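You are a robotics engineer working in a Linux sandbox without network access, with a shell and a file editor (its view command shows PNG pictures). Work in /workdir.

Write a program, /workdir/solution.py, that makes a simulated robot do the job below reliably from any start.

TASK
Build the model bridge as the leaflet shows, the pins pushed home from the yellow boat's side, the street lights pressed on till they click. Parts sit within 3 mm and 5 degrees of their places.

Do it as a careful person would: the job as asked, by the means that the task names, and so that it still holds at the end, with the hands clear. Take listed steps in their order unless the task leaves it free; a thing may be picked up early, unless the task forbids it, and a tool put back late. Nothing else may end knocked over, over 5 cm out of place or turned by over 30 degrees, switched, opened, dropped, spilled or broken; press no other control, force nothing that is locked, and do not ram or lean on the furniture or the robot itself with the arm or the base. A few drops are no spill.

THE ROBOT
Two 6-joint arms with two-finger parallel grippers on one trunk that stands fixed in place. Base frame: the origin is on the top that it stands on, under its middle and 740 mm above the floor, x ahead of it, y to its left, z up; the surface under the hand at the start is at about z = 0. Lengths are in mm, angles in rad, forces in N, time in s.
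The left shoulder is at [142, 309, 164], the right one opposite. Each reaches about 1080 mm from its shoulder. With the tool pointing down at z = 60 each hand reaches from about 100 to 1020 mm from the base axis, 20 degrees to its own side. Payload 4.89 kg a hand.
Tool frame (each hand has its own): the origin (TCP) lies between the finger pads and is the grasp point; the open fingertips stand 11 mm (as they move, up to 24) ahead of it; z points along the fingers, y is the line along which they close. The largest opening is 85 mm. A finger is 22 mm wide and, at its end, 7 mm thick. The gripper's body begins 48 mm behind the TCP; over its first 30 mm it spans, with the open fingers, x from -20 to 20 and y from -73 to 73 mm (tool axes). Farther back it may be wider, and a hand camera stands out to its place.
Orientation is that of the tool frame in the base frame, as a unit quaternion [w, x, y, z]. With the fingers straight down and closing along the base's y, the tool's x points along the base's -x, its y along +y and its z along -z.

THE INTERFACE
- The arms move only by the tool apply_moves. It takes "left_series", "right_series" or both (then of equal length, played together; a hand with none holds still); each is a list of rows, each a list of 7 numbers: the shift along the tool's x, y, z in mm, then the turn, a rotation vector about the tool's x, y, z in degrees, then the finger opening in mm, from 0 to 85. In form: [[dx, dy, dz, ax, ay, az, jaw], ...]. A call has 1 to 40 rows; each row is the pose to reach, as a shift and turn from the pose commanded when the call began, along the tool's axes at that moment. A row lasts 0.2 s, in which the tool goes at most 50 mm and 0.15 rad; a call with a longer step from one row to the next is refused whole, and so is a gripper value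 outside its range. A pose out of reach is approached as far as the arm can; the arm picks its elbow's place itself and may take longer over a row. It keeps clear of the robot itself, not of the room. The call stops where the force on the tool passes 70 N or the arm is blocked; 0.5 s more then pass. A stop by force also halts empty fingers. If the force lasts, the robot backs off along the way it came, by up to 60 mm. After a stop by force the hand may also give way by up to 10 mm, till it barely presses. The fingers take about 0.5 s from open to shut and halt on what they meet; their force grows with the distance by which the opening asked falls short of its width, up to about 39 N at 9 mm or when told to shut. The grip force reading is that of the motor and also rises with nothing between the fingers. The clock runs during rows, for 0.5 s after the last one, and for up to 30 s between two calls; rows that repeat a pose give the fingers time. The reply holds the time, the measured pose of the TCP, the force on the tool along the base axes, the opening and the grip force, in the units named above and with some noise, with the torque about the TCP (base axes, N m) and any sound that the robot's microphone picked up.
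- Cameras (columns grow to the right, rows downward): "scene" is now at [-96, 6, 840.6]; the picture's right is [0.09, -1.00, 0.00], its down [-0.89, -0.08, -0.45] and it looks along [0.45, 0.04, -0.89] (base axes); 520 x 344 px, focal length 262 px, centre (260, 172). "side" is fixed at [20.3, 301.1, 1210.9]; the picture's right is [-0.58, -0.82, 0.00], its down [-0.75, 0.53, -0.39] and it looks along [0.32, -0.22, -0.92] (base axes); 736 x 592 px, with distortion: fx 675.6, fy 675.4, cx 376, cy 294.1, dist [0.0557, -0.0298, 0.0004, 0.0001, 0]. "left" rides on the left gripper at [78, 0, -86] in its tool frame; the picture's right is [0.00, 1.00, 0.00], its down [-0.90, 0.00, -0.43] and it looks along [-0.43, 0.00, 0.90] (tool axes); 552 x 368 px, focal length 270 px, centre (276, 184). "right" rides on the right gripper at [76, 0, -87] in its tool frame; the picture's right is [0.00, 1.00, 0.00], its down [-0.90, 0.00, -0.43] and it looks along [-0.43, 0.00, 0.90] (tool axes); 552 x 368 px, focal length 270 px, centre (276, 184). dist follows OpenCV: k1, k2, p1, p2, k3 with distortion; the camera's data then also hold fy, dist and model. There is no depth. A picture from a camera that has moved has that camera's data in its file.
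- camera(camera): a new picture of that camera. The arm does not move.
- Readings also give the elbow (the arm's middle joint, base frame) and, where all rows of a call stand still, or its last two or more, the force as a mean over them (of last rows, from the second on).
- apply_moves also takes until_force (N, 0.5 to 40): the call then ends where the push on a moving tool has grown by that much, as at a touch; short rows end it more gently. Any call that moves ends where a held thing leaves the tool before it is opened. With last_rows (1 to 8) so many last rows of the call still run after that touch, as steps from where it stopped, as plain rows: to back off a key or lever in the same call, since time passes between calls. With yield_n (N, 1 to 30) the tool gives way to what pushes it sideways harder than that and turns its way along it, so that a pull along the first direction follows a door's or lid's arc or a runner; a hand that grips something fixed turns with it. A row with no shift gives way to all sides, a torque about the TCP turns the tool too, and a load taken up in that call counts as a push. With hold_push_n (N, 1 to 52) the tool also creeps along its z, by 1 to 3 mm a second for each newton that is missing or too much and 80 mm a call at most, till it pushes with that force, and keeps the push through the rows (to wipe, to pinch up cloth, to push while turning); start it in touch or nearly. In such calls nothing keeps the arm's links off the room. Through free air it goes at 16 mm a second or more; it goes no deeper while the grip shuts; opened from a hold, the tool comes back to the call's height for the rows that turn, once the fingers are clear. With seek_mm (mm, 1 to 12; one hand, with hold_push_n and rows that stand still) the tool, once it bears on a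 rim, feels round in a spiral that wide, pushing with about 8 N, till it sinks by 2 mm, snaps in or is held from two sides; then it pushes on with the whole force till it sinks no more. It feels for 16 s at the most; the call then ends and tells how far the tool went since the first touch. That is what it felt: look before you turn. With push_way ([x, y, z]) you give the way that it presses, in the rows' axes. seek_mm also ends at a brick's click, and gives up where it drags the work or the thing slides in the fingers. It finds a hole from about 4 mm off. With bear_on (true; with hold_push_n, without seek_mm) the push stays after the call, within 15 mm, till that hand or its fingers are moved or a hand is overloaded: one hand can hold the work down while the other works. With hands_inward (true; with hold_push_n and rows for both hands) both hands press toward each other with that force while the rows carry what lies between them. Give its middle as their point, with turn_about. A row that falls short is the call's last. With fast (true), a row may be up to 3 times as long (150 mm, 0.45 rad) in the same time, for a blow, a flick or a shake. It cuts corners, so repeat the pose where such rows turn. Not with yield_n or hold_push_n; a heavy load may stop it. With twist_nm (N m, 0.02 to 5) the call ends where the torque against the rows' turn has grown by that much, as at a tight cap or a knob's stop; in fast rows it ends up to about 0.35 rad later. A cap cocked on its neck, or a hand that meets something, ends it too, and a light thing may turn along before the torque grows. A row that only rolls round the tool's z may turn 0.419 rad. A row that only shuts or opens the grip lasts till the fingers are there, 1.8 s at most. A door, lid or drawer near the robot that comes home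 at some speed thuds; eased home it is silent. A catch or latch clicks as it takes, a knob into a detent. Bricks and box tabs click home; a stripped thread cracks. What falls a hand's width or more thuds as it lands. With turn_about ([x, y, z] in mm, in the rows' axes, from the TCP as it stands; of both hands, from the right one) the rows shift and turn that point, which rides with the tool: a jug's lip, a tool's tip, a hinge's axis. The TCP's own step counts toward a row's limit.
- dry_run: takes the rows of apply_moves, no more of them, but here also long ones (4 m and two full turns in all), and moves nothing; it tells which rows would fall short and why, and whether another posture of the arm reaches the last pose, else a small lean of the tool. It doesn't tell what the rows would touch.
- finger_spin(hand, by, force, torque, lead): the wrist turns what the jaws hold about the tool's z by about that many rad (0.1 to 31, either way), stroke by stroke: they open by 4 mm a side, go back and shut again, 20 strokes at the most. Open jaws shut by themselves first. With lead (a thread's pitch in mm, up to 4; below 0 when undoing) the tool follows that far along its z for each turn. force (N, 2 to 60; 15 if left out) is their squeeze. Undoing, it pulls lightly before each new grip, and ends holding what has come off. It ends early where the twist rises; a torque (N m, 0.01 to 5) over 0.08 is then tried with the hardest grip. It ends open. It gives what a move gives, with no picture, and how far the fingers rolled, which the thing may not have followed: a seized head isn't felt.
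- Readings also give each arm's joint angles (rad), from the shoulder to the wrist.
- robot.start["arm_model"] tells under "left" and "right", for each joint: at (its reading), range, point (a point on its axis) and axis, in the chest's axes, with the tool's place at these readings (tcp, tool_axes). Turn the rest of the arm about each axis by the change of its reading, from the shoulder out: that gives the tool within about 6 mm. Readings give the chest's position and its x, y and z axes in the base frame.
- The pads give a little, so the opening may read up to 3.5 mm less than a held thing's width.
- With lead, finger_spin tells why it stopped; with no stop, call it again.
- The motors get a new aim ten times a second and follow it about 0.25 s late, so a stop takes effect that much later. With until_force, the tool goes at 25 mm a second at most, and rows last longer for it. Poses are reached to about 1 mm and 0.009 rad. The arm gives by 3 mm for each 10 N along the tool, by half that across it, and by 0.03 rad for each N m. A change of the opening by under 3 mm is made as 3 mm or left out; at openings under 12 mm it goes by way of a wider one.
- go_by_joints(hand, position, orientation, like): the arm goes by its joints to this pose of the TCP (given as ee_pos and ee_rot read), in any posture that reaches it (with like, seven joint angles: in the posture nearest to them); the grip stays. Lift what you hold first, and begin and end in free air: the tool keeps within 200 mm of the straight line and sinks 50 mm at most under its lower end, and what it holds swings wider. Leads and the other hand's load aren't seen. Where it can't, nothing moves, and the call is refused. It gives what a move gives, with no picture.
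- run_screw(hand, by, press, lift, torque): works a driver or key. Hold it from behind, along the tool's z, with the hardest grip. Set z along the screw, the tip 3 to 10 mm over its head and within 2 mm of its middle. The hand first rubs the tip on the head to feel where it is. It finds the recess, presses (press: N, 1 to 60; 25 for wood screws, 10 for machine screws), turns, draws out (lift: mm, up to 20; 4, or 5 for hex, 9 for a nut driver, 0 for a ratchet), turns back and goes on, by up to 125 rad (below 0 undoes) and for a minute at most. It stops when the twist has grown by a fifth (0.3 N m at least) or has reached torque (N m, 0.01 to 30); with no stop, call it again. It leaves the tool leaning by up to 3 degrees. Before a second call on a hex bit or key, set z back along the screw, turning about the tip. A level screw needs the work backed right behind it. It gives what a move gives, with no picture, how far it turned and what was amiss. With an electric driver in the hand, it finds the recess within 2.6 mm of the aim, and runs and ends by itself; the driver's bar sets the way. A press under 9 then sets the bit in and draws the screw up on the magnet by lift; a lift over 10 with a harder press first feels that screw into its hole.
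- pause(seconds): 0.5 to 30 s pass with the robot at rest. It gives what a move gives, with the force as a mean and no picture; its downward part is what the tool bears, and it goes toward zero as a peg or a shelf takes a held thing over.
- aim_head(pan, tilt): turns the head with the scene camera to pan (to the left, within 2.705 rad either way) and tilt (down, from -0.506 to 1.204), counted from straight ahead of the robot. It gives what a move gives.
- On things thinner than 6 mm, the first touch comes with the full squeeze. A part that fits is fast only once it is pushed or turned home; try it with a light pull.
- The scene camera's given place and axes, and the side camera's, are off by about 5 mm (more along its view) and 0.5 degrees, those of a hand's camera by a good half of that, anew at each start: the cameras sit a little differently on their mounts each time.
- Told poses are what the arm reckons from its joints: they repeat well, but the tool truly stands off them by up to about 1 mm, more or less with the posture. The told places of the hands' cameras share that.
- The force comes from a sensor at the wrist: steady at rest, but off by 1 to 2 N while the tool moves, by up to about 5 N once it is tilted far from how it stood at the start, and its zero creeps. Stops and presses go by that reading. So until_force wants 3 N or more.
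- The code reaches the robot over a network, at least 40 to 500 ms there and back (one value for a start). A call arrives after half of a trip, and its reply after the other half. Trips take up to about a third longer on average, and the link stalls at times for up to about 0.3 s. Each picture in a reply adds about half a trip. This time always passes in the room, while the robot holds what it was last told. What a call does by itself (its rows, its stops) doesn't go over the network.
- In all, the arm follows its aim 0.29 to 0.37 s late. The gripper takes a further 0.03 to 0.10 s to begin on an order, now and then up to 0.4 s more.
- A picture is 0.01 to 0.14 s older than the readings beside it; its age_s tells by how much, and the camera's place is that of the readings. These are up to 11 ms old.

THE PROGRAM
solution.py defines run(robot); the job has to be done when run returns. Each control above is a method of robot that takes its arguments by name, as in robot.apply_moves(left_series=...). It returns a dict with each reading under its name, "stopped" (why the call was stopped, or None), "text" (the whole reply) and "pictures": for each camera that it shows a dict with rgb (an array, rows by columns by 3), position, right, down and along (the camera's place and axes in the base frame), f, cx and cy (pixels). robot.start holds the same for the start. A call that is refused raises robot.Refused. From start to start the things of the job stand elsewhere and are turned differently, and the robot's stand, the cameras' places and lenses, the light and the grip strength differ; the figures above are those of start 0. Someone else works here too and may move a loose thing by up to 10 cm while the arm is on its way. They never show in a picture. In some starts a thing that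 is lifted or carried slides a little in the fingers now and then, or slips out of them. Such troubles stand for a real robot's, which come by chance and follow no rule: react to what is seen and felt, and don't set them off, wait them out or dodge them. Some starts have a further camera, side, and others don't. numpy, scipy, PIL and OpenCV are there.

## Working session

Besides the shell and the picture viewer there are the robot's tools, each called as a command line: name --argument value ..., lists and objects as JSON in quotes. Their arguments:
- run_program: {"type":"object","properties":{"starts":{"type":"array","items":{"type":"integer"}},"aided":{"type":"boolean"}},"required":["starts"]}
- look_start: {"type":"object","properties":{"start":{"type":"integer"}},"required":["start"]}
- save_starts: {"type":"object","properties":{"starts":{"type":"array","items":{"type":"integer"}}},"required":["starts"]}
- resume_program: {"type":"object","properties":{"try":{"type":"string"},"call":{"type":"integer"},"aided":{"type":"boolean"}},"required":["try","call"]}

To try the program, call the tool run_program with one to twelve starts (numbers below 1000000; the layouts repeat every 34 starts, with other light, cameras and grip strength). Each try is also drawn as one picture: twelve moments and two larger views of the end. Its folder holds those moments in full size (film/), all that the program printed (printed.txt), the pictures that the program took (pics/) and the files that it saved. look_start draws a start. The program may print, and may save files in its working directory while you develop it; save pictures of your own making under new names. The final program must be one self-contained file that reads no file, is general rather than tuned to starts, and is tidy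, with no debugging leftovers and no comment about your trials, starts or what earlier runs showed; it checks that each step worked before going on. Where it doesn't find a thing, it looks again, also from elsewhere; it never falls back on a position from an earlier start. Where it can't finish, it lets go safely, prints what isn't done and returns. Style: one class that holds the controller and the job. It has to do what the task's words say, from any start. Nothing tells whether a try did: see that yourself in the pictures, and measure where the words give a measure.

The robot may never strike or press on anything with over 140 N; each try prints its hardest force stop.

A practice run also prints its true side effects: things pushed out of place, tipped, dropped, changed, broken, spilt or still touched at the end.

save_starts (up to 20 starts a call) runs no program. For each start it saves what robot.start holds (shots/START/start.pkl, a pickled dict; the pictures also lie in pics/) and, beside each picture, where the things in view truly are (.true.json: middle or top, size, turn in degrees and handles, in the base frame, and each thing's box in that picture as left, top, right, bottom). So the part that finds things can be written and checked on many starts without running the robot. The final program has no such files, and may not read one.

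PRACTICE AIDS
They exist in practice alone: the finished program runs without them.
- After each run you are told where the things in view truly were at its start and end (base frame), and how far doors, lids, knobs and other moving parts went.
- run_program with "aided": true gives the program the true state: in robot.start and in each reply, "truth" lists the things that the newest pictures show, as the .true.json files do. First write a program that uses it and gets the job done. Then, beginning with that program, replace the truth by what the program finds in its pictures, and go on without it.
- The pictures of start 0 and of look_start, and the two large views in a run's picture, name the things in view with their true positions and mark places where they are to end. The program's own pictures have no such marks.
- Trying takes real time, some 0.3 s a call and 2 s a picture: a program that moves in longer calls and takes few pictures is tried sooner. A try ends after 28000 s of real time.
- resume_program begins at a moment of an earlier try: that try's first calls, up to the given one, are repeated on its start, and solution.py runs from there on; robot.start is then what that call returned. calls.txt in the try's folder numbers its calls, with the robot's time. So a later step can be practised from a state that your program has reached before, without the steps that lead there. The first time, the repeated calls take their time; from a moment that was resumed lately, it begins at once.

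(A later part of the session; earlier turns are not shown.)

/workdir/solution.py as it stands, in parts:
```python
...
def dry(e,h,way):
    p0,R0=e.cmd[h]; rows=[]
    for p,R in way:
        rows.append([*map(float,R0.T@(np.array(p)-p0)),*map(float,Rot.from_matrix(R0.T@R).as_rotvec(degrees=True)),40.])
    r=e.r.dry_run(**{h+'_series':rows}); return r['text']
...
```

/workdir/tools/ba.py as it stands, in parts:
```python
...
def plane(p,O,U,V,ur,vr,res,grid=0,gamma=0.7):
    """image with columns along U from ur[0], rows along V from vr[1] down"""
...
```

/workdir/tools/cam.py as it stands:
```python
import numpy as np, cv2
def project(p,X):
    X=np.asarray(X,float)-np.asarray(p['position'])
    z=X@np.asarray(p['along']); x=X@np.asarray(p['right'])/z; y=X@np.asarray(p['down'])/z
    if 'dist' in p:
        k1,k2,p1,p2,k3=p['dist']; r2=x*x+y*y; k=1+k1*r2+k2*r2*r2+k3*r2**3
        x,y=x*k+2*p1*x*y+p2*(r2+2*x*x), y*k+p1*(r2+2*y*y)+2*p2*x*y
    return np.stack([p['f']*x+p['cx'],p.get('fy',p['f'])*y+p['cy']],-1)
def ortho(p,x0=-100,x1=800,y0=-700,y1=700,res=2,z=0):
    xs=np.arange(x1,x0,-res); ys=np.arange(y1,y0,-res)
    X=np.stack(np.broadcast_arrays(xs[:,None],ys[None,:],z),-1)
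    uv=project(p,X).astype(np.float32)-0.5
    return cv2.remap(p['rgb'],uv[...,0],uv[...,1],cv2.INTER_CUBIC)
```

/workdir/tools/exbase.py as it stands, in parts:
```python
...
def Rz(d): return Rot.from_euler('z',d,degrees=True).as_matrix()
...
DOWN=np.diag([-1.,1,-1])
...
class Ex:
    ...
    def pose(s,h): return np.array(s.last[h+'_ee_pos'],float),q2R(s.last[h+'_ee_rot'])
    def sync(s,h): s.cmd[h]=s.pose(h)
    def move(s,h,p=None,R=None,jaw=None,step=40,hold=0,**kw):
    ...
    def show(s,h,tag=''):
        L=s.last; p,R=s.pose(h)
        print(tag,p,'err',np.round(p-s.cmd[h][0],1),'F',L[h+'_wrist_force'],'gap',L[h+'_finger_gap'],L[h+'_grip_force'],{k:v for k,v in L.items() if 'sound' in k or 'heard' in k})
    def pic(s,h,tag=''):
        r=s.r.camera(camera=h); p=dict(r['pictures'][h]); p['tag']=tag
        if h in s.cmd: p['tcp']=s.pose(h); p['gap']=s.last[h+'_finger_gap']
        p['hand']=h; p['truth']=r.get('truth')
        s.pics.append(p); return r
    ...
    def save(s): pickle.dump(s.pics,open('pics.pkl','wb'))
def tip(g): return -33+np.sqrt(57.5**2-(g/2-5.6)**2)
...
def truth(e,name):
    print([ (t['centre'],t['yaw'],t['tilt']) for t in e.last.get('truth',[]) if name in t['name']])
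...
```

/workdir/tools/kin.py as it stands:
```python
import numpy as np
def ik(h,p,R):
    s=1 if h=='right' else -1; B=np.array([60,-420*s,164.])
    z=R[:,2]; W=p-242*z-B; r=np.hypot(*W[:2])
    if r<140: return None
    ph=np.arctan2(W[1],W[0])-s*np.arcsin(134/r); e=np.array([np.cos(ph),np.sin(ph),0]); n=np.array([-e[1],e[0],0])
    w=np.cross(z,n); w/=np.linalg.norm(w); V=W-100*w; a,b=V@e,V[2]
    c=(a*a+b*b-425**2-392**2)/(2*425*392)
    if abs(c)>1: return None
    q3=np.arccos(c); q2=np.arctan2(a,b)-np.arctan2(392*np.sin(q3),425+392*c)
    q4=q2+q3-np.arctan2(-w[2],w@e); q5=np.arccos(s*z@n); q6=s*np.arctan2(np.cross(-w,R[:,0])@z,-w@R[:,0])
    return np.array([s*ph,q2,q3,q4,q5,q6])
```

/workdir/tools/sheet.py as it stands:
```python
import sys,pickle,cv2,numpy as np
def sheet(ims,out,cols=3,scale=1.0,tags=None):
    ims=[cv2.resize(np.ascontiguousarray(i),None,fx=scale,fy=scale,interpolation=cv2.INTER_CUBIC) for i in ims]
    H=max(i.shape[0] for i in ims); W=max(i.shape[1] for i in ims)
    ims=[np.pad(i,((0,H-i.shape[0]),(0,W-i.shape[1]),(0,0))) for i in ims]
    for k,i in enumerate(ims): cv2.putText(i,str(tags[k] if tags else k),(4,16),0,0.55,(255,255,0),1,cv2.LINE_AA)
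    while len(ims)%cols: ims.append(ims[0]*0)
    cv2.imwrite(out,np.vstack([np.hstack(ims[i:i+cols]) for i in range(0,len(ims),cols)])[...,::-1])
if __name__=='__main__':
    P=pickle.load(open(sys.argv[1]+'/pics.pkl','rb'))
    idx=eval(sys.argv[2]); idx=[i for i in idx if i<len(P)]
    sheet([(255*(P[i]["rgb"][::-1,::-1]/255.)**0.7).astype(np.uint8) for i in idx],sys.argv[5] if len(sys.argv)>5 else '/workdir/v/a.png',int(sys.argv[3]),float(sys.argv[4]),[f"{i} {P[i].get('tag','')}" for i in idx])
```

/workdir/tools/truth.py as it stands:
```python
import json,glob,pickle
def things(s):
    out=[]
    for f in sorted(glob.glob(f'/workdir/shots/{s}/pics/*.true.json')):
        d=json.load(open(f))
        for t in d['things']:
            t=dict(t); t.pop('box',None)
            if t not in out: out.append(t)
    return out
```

View /workdir/v/a.png

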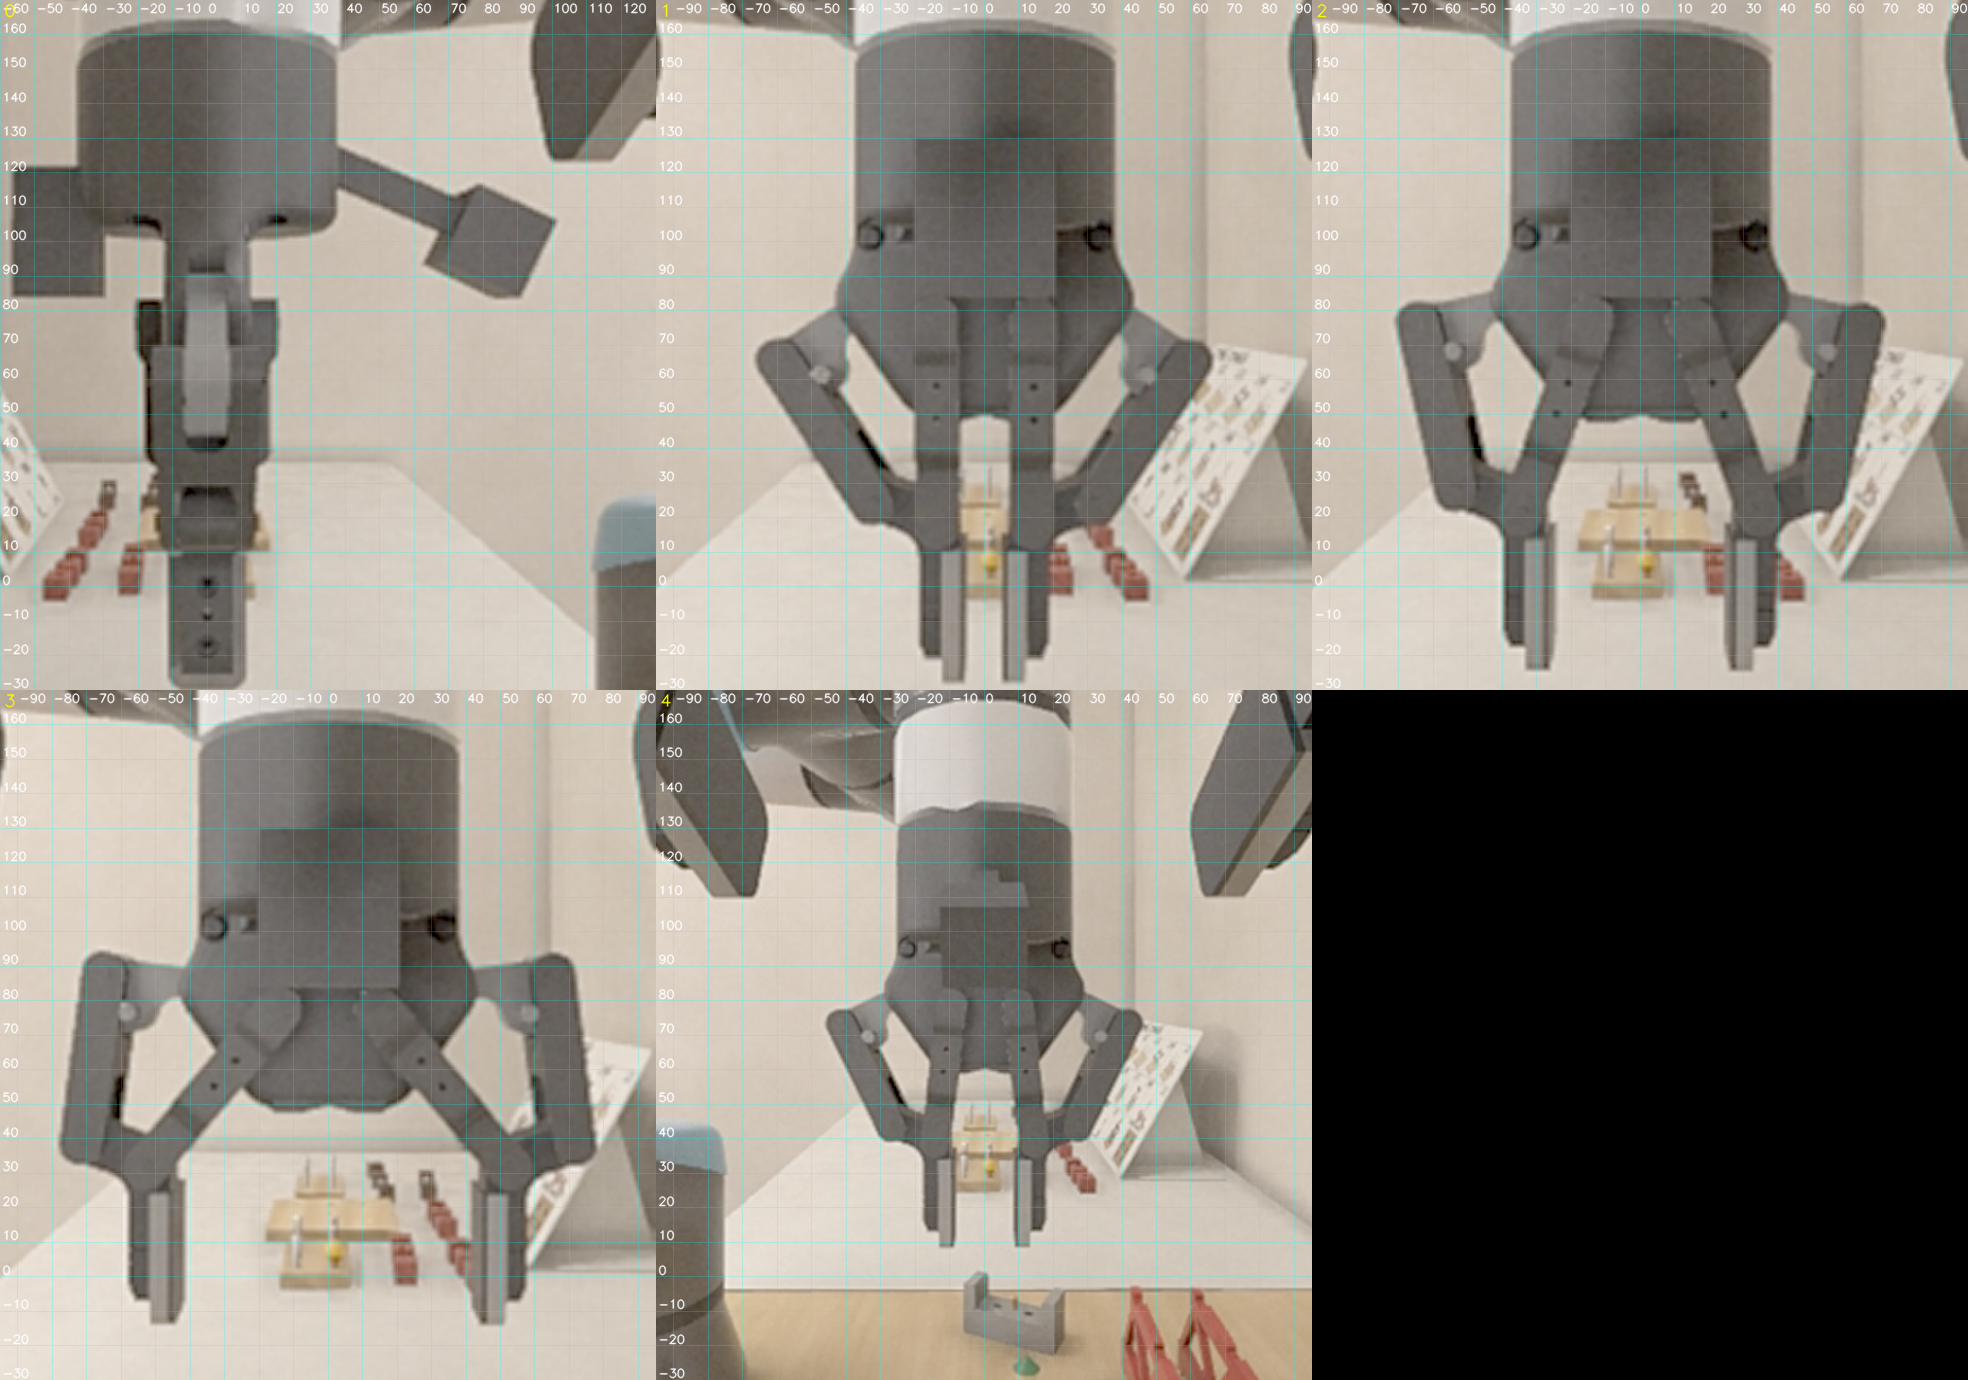

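```bash
cd /workdir && cat > tools/fitself.py <<'E'
import sys; sys.path.insert(0,'tools')
import pickle,re,collections,numpy as np
from kin import ik
D=pickle.load(open('runs/008_start0/dry.pkl','rb'))
print(collections.Counter(re.sub(r'\d+','',re.search(r'\(row \d+: ([^;]*)',t).group(1)) if 'short' in t else t for w,t in D))
def segd(a,b):
    P=np.linspace(a[0],a[1],25); d=b[1]-b[0]; t=np.clip((P-b[0])@d/(d@d+1e-9),0,1)
    return np.linalg.norm(P-b[0]-t[:,None]*d,axis=1).min()-a[2]-b[2]
def caps(p,R):
    q=ik('left',p,R); s=-1; B=np.array([60,420,164.]); ph=s*q[0]; e=np.array([np.cos(ph),np.sin(ph),0]); n=s*np.array([-e[1],e[0],0]); Z=np.array([0,0,1.])
    u=np.sin(q[1])*e+np.cos(q[1])*Z; f=np.sin(q[1]+q[2])*e+np.cos(q[1]+q[2])*Z; E=B+425*u; V=E+392*f; W=p-242*R[:,2]; w=(W-V-134*n)/100; z=R[:,2]
    T=lambda *x:p+R@np.array(x,float)
    return dict(base=(B-164*Z,B+20*Z,60),sh=(B+38*n,B+158*n,60),up=(B+138*n,B+138*n+400*u,50),post=(0*Z,800*Z,20),foot=(0*Z,20*Z,45)),dict(fore=(E+7*n,V+7*n,38),w1=(V-13*n,V+127*n,40),w2=(W-120*w,W,40),w3=(W-20*z,W+100*z,40),grip=(T(0,0,-140),T(0,0,-100),38),cam=(T(83,0,-100),T(83,0,-100),18),box=(T(-43,0,-100),T(-43,0,-100),20),kn=(T(0,-62,-72),T(0,62,-72),8),fi=(T(0,-25,18),T(0,25,18),10),kn2=(T(0,-45,-28),T(0,45,-28),8))
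rows=[]
for k,(way,t) in enumerate(D):
    m=re.search(r'\(row (\d+): ([^;]*); short by ([\d.]+)',t)
    first=int(m.group(1))-1 if m else len(way)
    def ds(i):
        A,B=caps(*way[i]); d={(a,b):segd(B[b],A[a]) for a in A for b in B}
        for b in ('grip','cam','box','kn','kn2'): d['fore',b]=segd(B[b],B['fore'])
        return d
    if first>=1: rows.append((1,k,ds(first-1),first))
    if m and 'meet' in m.group(2): rows.append((0,k,ds(first),first))
keys=list(rows[0][2])
ok=np.array([[r[2][k] for k in keys] for r in rows if r[0]]); bad=np.array([[r[2][k] for k in keys] for r in rows if not r[0]])
lim=ok.min(0); slack=bad-lim
for j,k in enumerate(keys):
    b=bad[bad.argmin(1)==j,j]
    if lim[j]<60: print(k,'ok',np.sort(ok[:,j])[:5].round(),'bad n',len(b),np.sort(b)[::-1][:6].round())
E
python3 tools/fitself.py; d=$(ls -d runs/* | tail -2 | head -1); python3 -c "
import cv2; a=cv2.imread('$d/film.png'); print(a.shape)"; ls $d/film | head -3
```

```text
Counter({'every row is in reach': 165, "the arm would meet the robot's body": 78, 'joint  at its end ( is at the shoulder)': 17})
('base', 'fore') ok [38. 38. 38. 38. 38.] bad n 0 []
('base', 'w1') ok [36. 36. 36. 36. 36.] bad n 2 [35. 34.]
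('base', 'grip') ok [49. 64. 67. 68. 69.] bad n 0 []
('base', 'cam') ok [27. 28. 39. 42. 54.] bad n 1 [21.]
('base', 'box') ok [50. 85. 86. 87. 89.] bad n 0 []
('base', 'kn') ok [21. 27. 35. 42. 50.] bad n 1 [17.]
('base', 'fi') ok [23. 26. 28. 29. 30.] bad n 3 [34. 34. 27.]
('base', 'kn2') ok [30. 30. 35. 37. 39.] bad n 0 []
('sh', 'fore') ok [51. 53. 55. 56. 56.] bad n 0 []
('sh', 'w1') ok [46. 48. 50. 51. 51.] bad n 0 []
('sh', 'w2') ok [26. 30. 33. 33. 34.] bad n 0 []
('sh', 'w3') ok [39. 48. 58. 61. 61.] bad n 0 []
('sh', 'grip') ok [21. 35. 41. 42. 47.] bad n 0 []
('sh', 'cam') ok [ 8. 11. 17. 20. 20.] bad n 14 [26. 24. 22. 20. 20. 18.]
('sh', 'box') ok [17. 34. 43. 46. 59.] bad n 0 []
('sh', 'kn') ok [10. 12. 14. 16. 16.] bad n 13 [29. 23. 21. 21. 21. 19.]
('sh', 'fi') ok [11. 11. 13. 16. 16.] bad n 15 [23. 23. 22. 21. 20. 18.]
('sh', 'kn2') ok [13. 14. 16. 17. 17.] bad n 7 [18. 15. 13. 13. 11.  9.]
('up', 'fore') ok [43. 43. 43. 43. 43.] bad n 0 []
('up', 'w1') ok [45. 46. 48. 50. 50.] bad n 0 []
('up', 'w2') ok [24. 26. 28. 30. 30.] bad n 12 [35. 34. 34. 32. 30. 30.]
('up', 'w3') ok [55. 62. 71. 73. 74.] bad n 0 []
('up', 'grip') ok [42. 51. 57. 59. 59.] bad n 0 []
('up', 'cam') ok [29. 29. 31. 32. 34.] bad n 0 []
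('up', 'box') ok [34. 48. 65. 72. 75.] bad n 0 []
('up', 'kn') ok [28. 31. 32. 34. 35.] bad n 0 []
('up', 'fi') ok [27. 29. 30. 36. 36.] bad n 0 []
('up', 'kn2') ok [32. 37. 37. 39. 39.] bad n 0 []
('post', 'fore') ok [46. 54. 54. 55. 58.] bad n 0 []
('post', 'w1') ok [-31. -30. -22. -20. -19.] bad n 1 [-31.]
('post', 'w2') ok [-55. -50. -43. -42. -41.] bad n 2 [-34. -59.]
('post', 'w3') ok [-44. -40. -33. -31. -21.] bad n 4 [  2. -18. -40. -44.]
('post', 'grip') ok [-5.  3.  4.  5.  8.] bad n 0 []
('post', 'cam') ok [-15. -12.  -8.  -7.  -4.] bad n 1 [3.]
('post', 'box') ok [ 7. 18. 21. 27. 36.] bad n 0 []
('post', 'kn') ok [-20.  -4.   1.  11.  20.] bad n 1 [2.]
('post', 'fi') ok [23. 32. 33. 38. 40.] bad n 0 []
('post', 'kn2') ok [-0. 19. 24. 27. 29.] bad n 0 []
('foot', 'cam') ok [ 15.  49.  69.  82. 101.] bad n 0 []
('foot', 'kn') ok [35. 55. 74. 76. 78.] bad n 0 []
('foot', 'fi') ok [ 8. 22. 22. 25. 28.] bad n 1 [1.]
('foot', 'kn2') ok [17. 20. 42. 43. 52.] bad n 0 []
('fore', 'grip') ok [56. 59. 62. 63. 63.] bad n 0 []
('fore', 'cam') ok [32. 33. 35. 38. 41.] bad n 0 []
('fore', 'box') ok [47. 54. 63. 67. 69.] bad n 0 []
(1000, 1280, 3)
00_0s.png
01_18s.png
02_32s.png
```

View /workdir/runs/007_start0/film.png

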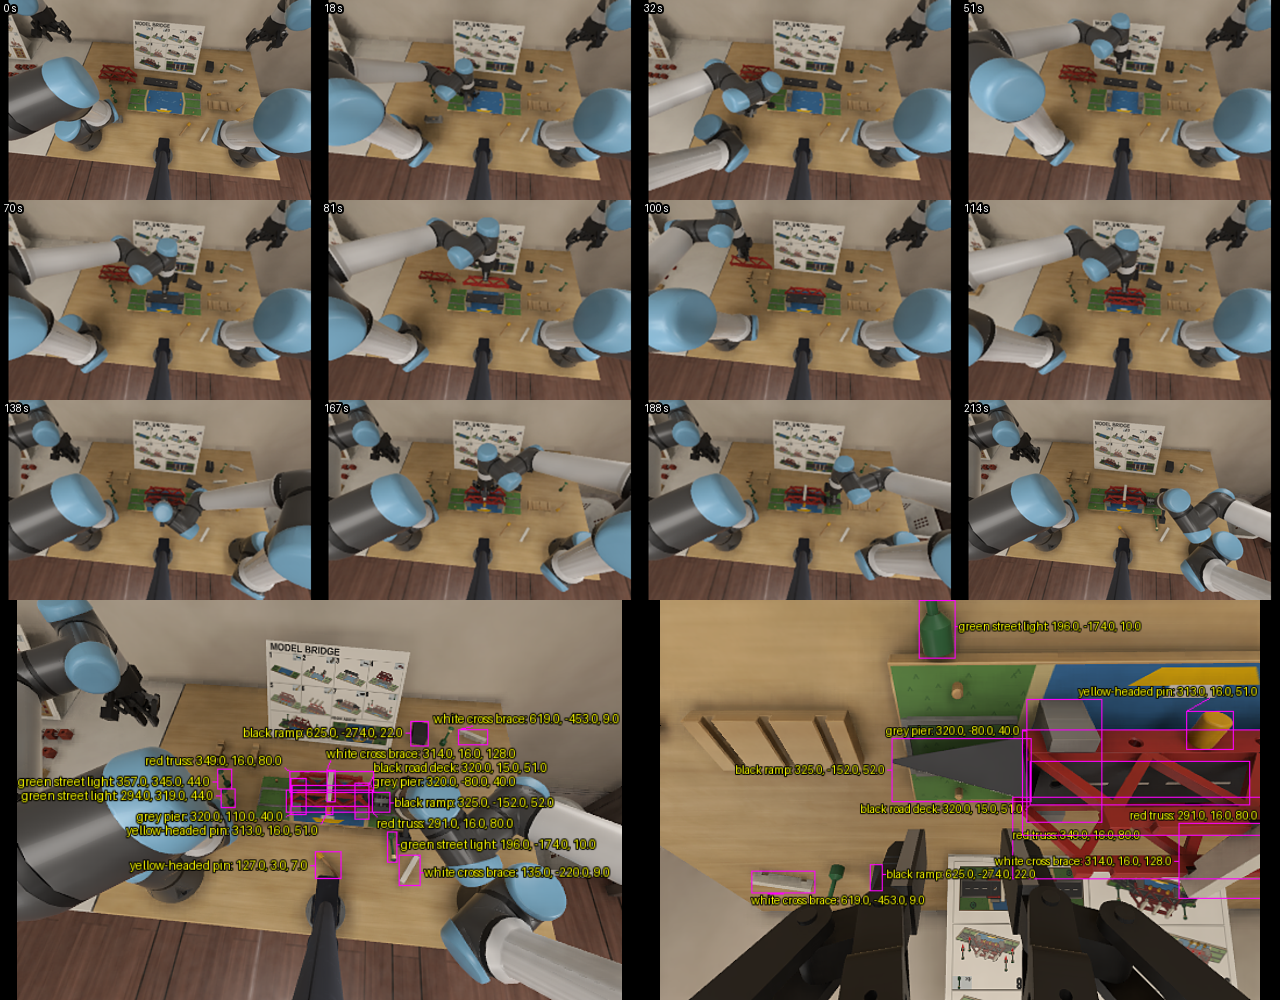

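```bash
cd /workdir && df -h . | tail -1
cat tools/exbase.py > solution.py; cat >> solution.py <<'E'
def run(robot):
    e=Ex(robot)
    for h in ('left','right'):
        p=e.pose(h)[0]; e.move(h,[p[0],p[1],360]); e.sync(h)
    for h,s in (('left',1),('right',-1)):
        e.move(h,[430,560*s,360],Rz(20*s)@DOWN); e.sync(h); e.move(h,[230,770*s,360],Rz(70*s)@DOWN); e.sync(h)
    for h,s in (('left',1),('right',-1)):
        for x,y,z,yaw in ((300,640,300,-70),(520,450,320,0),(360,400,300,-130),(480,150,320,0),(330,170,240,-90),(250,0,240,0),(330,-100,240,90),(170,150,300,40)):
            e.move(h,[x,y*s,z],Rz(yaw*s)@DOWN,hold=3); e.sync(h); e.pic(h)
        e.move(h,[400,300*s,360],DOWN); e.sync(h); e.move(h,[430,560*s,360],Rz(20*s)@DOWN); e.sync(h); e.move(h,[230,770*s,360],Rz(70*s)@DOWN); e.sync(h)
    e.pic('scene')
    if abs(robot.start['left_ee_pos'][0]-435.4)<0.2:
        for pan in (-1.5,1.5):
            robot.aim_head(pan=pan,tilt=0.6); e.pic('scene')
        h='left'; e.move(h,[430,560,360],DOWN)
        for hold in (0,1,2,3,4,5,6,8,12):
            e.move(h,[400,300,300]); e.move(h,[300,100,200],hold=hold); e.show(h,hold)
    e.save()
    print(' '*2500)
E
```

```text
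/dev/vda        252G  1.7G   80G   3% /
```

run_program --starts '[0,25,31,14]' --aided true

```text
start 0: the program ran to its end; ended at 153 s after 68 calls; force stops 0; side effects: none; picture: runs/009_start0/film.png
truly, at the start (base frame, mm): grey pier middle [172.0, 295.0, 24.0], turned -173.0 degrees; grey pier middle [357.0, 526.0, 24.0], turned -116.0 degrees; black road deck middle [453.0, 53.0, 9.0], turned -94.0 degrees; red truss middle [495.0, 338.0, 52.0], turned -92.0 degrees; red truss middle [447.0, 340.0, 52.0], turned -92.0 degrees; yellow-headed pin middle [157.0, -111.0, 7.0], turned 54.0 degrees; yellow-headed pin middle [404.0, -292.0, 7.0], turned -163.0 degrees; yellow-headed pin middle [329.0, -449.0, 7.0], turned -136.0 degrees; white cross brace middle [135.0, -220.0, 9.0], turned -120.0 degrees; white cross brace middle [496.0, -334.0, 9.0], turned 12.0 degrees; white cross brace middle [619.0, -453.0, 9.0], turned 155.0 degrees; black ramp middle [450.0, -166.0, 22.0], turned -105.0 degrees; black ramp middle [625.0, -274.0, 22.0], turned -10.0 degrees; green street light middle [357.0, 345.0, 44.0], turned 75.0 degrees; green street light middle [294.0, 319.0, 44.0], turned 50.0 degrees; green street light middle [448.0, -461.0, 44.0], turned 72.0 degrees
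truly, at the end (base frame, mm): grey pier middle [172.0, 295.0, 24.0], turned -173.0 degrees; grey pier middle [357.0, 526.0, 24.0], turned -116.0 degrees; black road deck middle [453.0, 53.0, 9.0], turned -94.0 degrees; red truss middle [495.0, 338.0, 52.0], turned -92.0 degrees; red truss middle [447.0, 340.0, 52.0], turned -92.0 degrees; yellow-headed pin middle [157.0, -111.0, 7.0], turned 54.0 degrees; yellow-headed pin middle [404.0, -292.0, 7.0], turned -163.0 degrees; yellow-headed pin middle [329.0, -449.0, 7.0], turned -136.0 degrees; white cross brace middle [135.0, -220.0, 9.0], turned -120.0 degrees; white cross brace middle [496.0, -334.0, 9.0], turned 12.0 degrees; white cross brace middle [619.0, -453.0, 9.0], turned 155.0 degrees; black ramp middle [450.0, -166.0, 22.0], turned -105.0 degrees; black ramp middle [625.0, -274.0, 22.0], turned -10.0 degrees; green street light middle [357.0, 345.0, 44.0], turned 75.0 degrees; green street light middle [294.0, 319.0, 44.0], turned 50.0 degrees; green street light middle [448.0, -461.0, 44.0], turned 72.0 degrees

start 25: the program ran to its end; ended at 99 s after 45 calls; force stops 0; side effects: none; picture: runs/009_start25/film.png
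truly, at the start (base frame, mm): grey pier middle [79.0, 233.0, 24.0], turned 149.0 degrees; grey pier middle [268.0, 626.0, 24.0], turned 99.0 degrees; black road deck middle [489.0, 165.0, 9.0], turned -97.0 degrees; red truss middle [501.0, 435.0, 52.0], turned -90.0 degrees; red truss middle [453.0, 435.0, 52.0], turned -90.0 degrees; yellow-headed pin middle [321.0, -178.0, 13.0], turned -98.0 degrees; yellow-headed pin middle [268.0, -381.0, 7.0], turned -95.0 degrees; yellow-headed pin middle [413.0, -170.0, 7.0], turned -5.0 degrees; white cross brace middle [148.0, -238.0, 9.0], turned -20.0 degrees; white cross brace middle [612.0, -287.0, 9.0], turned -76.0 degrees; white cross brace middle [125.0, -39.0, 9.0], turned 167.0 degrees; black ramp middle [601.0, -198.0, 22.0], turned -39.0 degrees; black ramp middle [476.0, -42.0, 22.0], turned -53.0 degrees; green street light middle [167.0, 448.0, 44.0], turned 77.0 degrees; green street light middle [325.0, 483.0, 44.0], turned 70.0 degrees; green street light middle [446.0, -253.0, 44.0], turned 58.0 degrees
truly, at the end (base frame, mm): grey pier middle [79.0, 233.0, 24.0], turned 149.0 degrees; grey pier middle [268.0, 626.0, 24.0], turned 99.0 degrees; black road deck middle [489.0, 165.0, 9.0], turned -97.0 degrees; red truss middle [501.0, 435.0, 52.0], turned -90.0 degrees; red truss middle [453.0, 435.0, 52.0], turned -90.0 degrees; yellow-headed pin middle [321.0, -178.0, 13.0], turned -98.0 degrees; yellow-headed pin middle [268.0, -381.0, 7.0], turned -95.0 degrees; yellow-headed pin middle [413.0, -170.0, 7.0], turned -5.0 degrees; white cross brace middle [148.0, -238.0, 9.0], turned -20.0 degrees; white cross brace middle [612.0, -287.0, 9.0], turned -76.0 degrees; white cross brace middle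 [125.0, -39.0, 9.0], turned 167.0 degrees; black ramp middle [601.0, -198.0, 22.0], turned -39.0 degrees; black ramp middle [476.0, -42.0, 22.0], turned -53.0 degrees; green street light middle [167.0, 448.0, 44.0], turned 77.0 degrees; green street light middle [325.0, 483.0, 44.0], turned 70.0 degrees; green street light middle [446.0, -253.0, 44.0], turned 58.0 degrees

start 31: the program ran to its end; ended at 91 s after 45 calls; force stops 0; side effects: none; picture: runs/009_start31/film.png
truly, at the start (base frame, mm): grey pier middle [235.0, 310.0, 24.0], turned -4.0 degrees; grey pier middle [677.0, 205.0, 24.0], turned -66.0 degrees; black road deck middle [529.0, -16.0, 9.0], turned 86.0 degrees; red truss middle [477.0, 243.0, 52.0], turned -93.0 degrees; red truss middle [429.0, 246.0, 52.0], turned -93.0 degrees; yellow-headed pin middle [180.0, -175.0, 7.0], turned -157.0 degrees; yellow-headed pin middle [500.0, -488.0, 7.0], turned -102.0 degrees; yellow-headed pin middle [193.0, -503.0, 7.0], turned 119.0 degrees; white cross brace middle [633.0, -354.0, 9.0], turned -93.0 degrees; white cross brace middle [425.0, -401.0, 9.0], turned -125.0 degrees; white cross brace middle [440.0, -614.0, 9.0], turned -163.0 degrees; black ramp middle [458.0, -214.0, 22.0], turned -82.0 degrees; black ramp middle [537.0, -240.0, 22.0], turned -92.0 degrees; green street light middle [287.0, 363.0, 44.0], turned 78.0 degrees; green street light middle [301.0, 267.0, 44.0], turned 122.0 degrees; green street light middle [346.0, -555.0, 44.0], turned 109.0 degrees
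truly, at the end (base frame, mm): grey pier middle [235.0, 310.0, 24.0], turned -4.0 degrees; grey pier middle [677.0, 205.0, 24.0], turned -66.0 degrees; black road deck middle [529.0, -16.0, 9.0], turned 86.0 degrees; red truss middle [477.0, 243.0, 52.0], turned -93.0 degrees; red truss middle [429.0, 246.0, 52.0], turned -93.0 degrees; yellow-headed pin middle [180.0, -175.0, 7.0], turned -157.0 degrees; yellow-headed pin middle [500.0, -488.0, 7.0], turned -102.0 degrees; yellow-headed pin middle [193.0, -503.0, 7.0], turned 119.0 degrees; white cross brace middle [633.0, -354.0, 9.0], turned -93.0 degrees; white cross brace middle [425.0, -401.0, 9.0], turned -125.0 degrees; white cross brace middle [440.0, -614.0, 9.0], turned -163.0 degrees; black ramp middle [458.0, -214.0, 22.0], turned -82.0 degrees; black ramp middle [537.0, -240.0, 22.0], turned -92.0 degrees; green street light middle [287.0, 363.0, 44.0], turned 78.0 degrees; green street light middle [301.0, 267.0, 44.0], turned 122.0 degrees; green street light middle [346.0, -555.0, 44.0], turned 109.0 degrees

start 14: the program ran to its end; ended at 105 s after 45 calls; force stops 0; side effects: none; picture: runs/009_start14/film.png
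truly, at the start (base frame, mm): grey pier middle [488.0, 141.0, 24.0], turned -2.0 degrees; grey pier middle [183.0, 536.0, 24.0], turned -91.0 degrees; black road deck middle [167.0, -54.0, 9.0], turned 104.0 degrees; red truss middle [478.0, 402.0, 52.0], turned -78.0 degrees; red truss middle [431.0, 392.0, 52.0], turned -78.0 degrees; yellow-headed pin middle [129.0, -237.0, 7.0], turned 99.0 degrees; yellow-headed pin middle [314.0, -343.0, 13.0], turned -84.0 degrees; yellow-headed pin middle [390.0, -537.0, 7.0], turned 75.0 degrees; white cross brace middle [467.0, -227.0, 9.0], turned -48.0 degrees; white cross brace middle [229.0, -375.0, 9.0], turned 20.0 degrees; white cross brace middle [589.0, -296.0, 9.0], turned -75.0 degrees; black ramp middle [467.0, -102.0, 22.0], turned -72.0 degrees; black ramp middle [564.0, -390.0, 22.0], turned 47.0 degrees; green street light middle [208.0, 460.0, 44.0], turned 78.0 degrees; green street light middle [266.0, 381.0, 44.0], turned 67.0 degrees; green street light middle [394.0, -367.0, 44.0], turned 93.0 degrees
truly, at the end (base frame, mm): grey pier middle [488.0, 141.0, 24.0], turned -2.0 degrees; grey pier middle [183.0, 536.0, 24.0], turned -91.0 degrees; black road deck middle [167.0, -54.0, 9.0], turned 104.0 degrees; red truss middle [478.0, 402.0, 52.0], turned -78.0 degrees; red truss middle [431.0, 392.0, 52.0], turned -78.0 degrees; yellow-headed pin middle [129.0, -237.0, 7.0], turned 99.0 degrees; yellow-headed pin middle [314.0, -343.0, 13.0], turned -84.0 degrees; yellow-headed pin middle [390.0, -537.0, 7.0], turned 75.0 degrees; white cross brace middle [467.0, -227.0, 9.0], turned -48.0 degrees; white cross brace middle [229.0, -375.0, 9.0], turned 20.0 degrees; white cross brace middle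 [589.0, -296.0, 9.0], turned -75.0 degrees; black ramp middle [467.0, -102.0, 22.0], turned -72.0 degrees; black ramp middle [564.0, -390.0, 22.0], turned 47.0 degrees; green street light middle [208.0, 460.0, 44.0], turned 78.0 degrees; green street light middle [266.0, 381.0, 44.0], turned 67.0 degrees; green street light middle [394.0, -367.0, 44.0], turned 93.0 degrees
```

```bash
cd /workdir; ls runs; cat runs/*_start{25,31,14}/printed.txt runs/009_start0/printed.txt | sed 's/  */ /g; s/ {}//'; python3 tools/sheet.py runs/009_start0 "range(19)" 4 0.85
```

```text
003_start0
004_start0
005_start0
006_start0
007_start0
008_start0
009_start0
009_start14
009_start25
009_start31
 
 
 
0 [297.4 99.6 199.6] err [-2.6 -0.4 -0.4] F [0.0, -0.2, 0.4] gap 85.2 0.1
1 [297.6 99.7 199.8] err [-2.4 -0.3 -0.2] F [-0.2, 0.9, 0.1] gap 85.2 0.1
2 [297.2 99.3 199.7] err [-2.8 -0.7 -0.3] F [0.8, -0.2, 0.5] gap 85.2 0.0
3 [297.3 99.7 199.9] err [-2.7 -0.3 -0.1] F [0.1, 0.3, 0.5] gap 85.2 0.1
4 [297.2 99.4 199.4] err [-2.8 -0.6 -0.6] F [0.7, -0.1, 0.4] gap 85.2 0.0
5 [297.5 99.5 199.7] err [-2.5 -0.5 -0.3] F [0.9, 0.7, -0.1] gap 85.2 0.0
6 [297.8 99.5 199.2] err [-2.2 -0.5 -0.8] F [-0.3, 0.9, 0.7] gap 85.2 0.1
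8 [297.2 99.3 200. ] err [-2.8 -0.7 0. ] F [0.2, 0.7, 0.2] gap 85.2 0.0
12 [297.3 99.8 199.9] err [-2.7 -0.2 -0.1] F [0.0, 0.6, 0.0] gap 85.2 0.1
 
```

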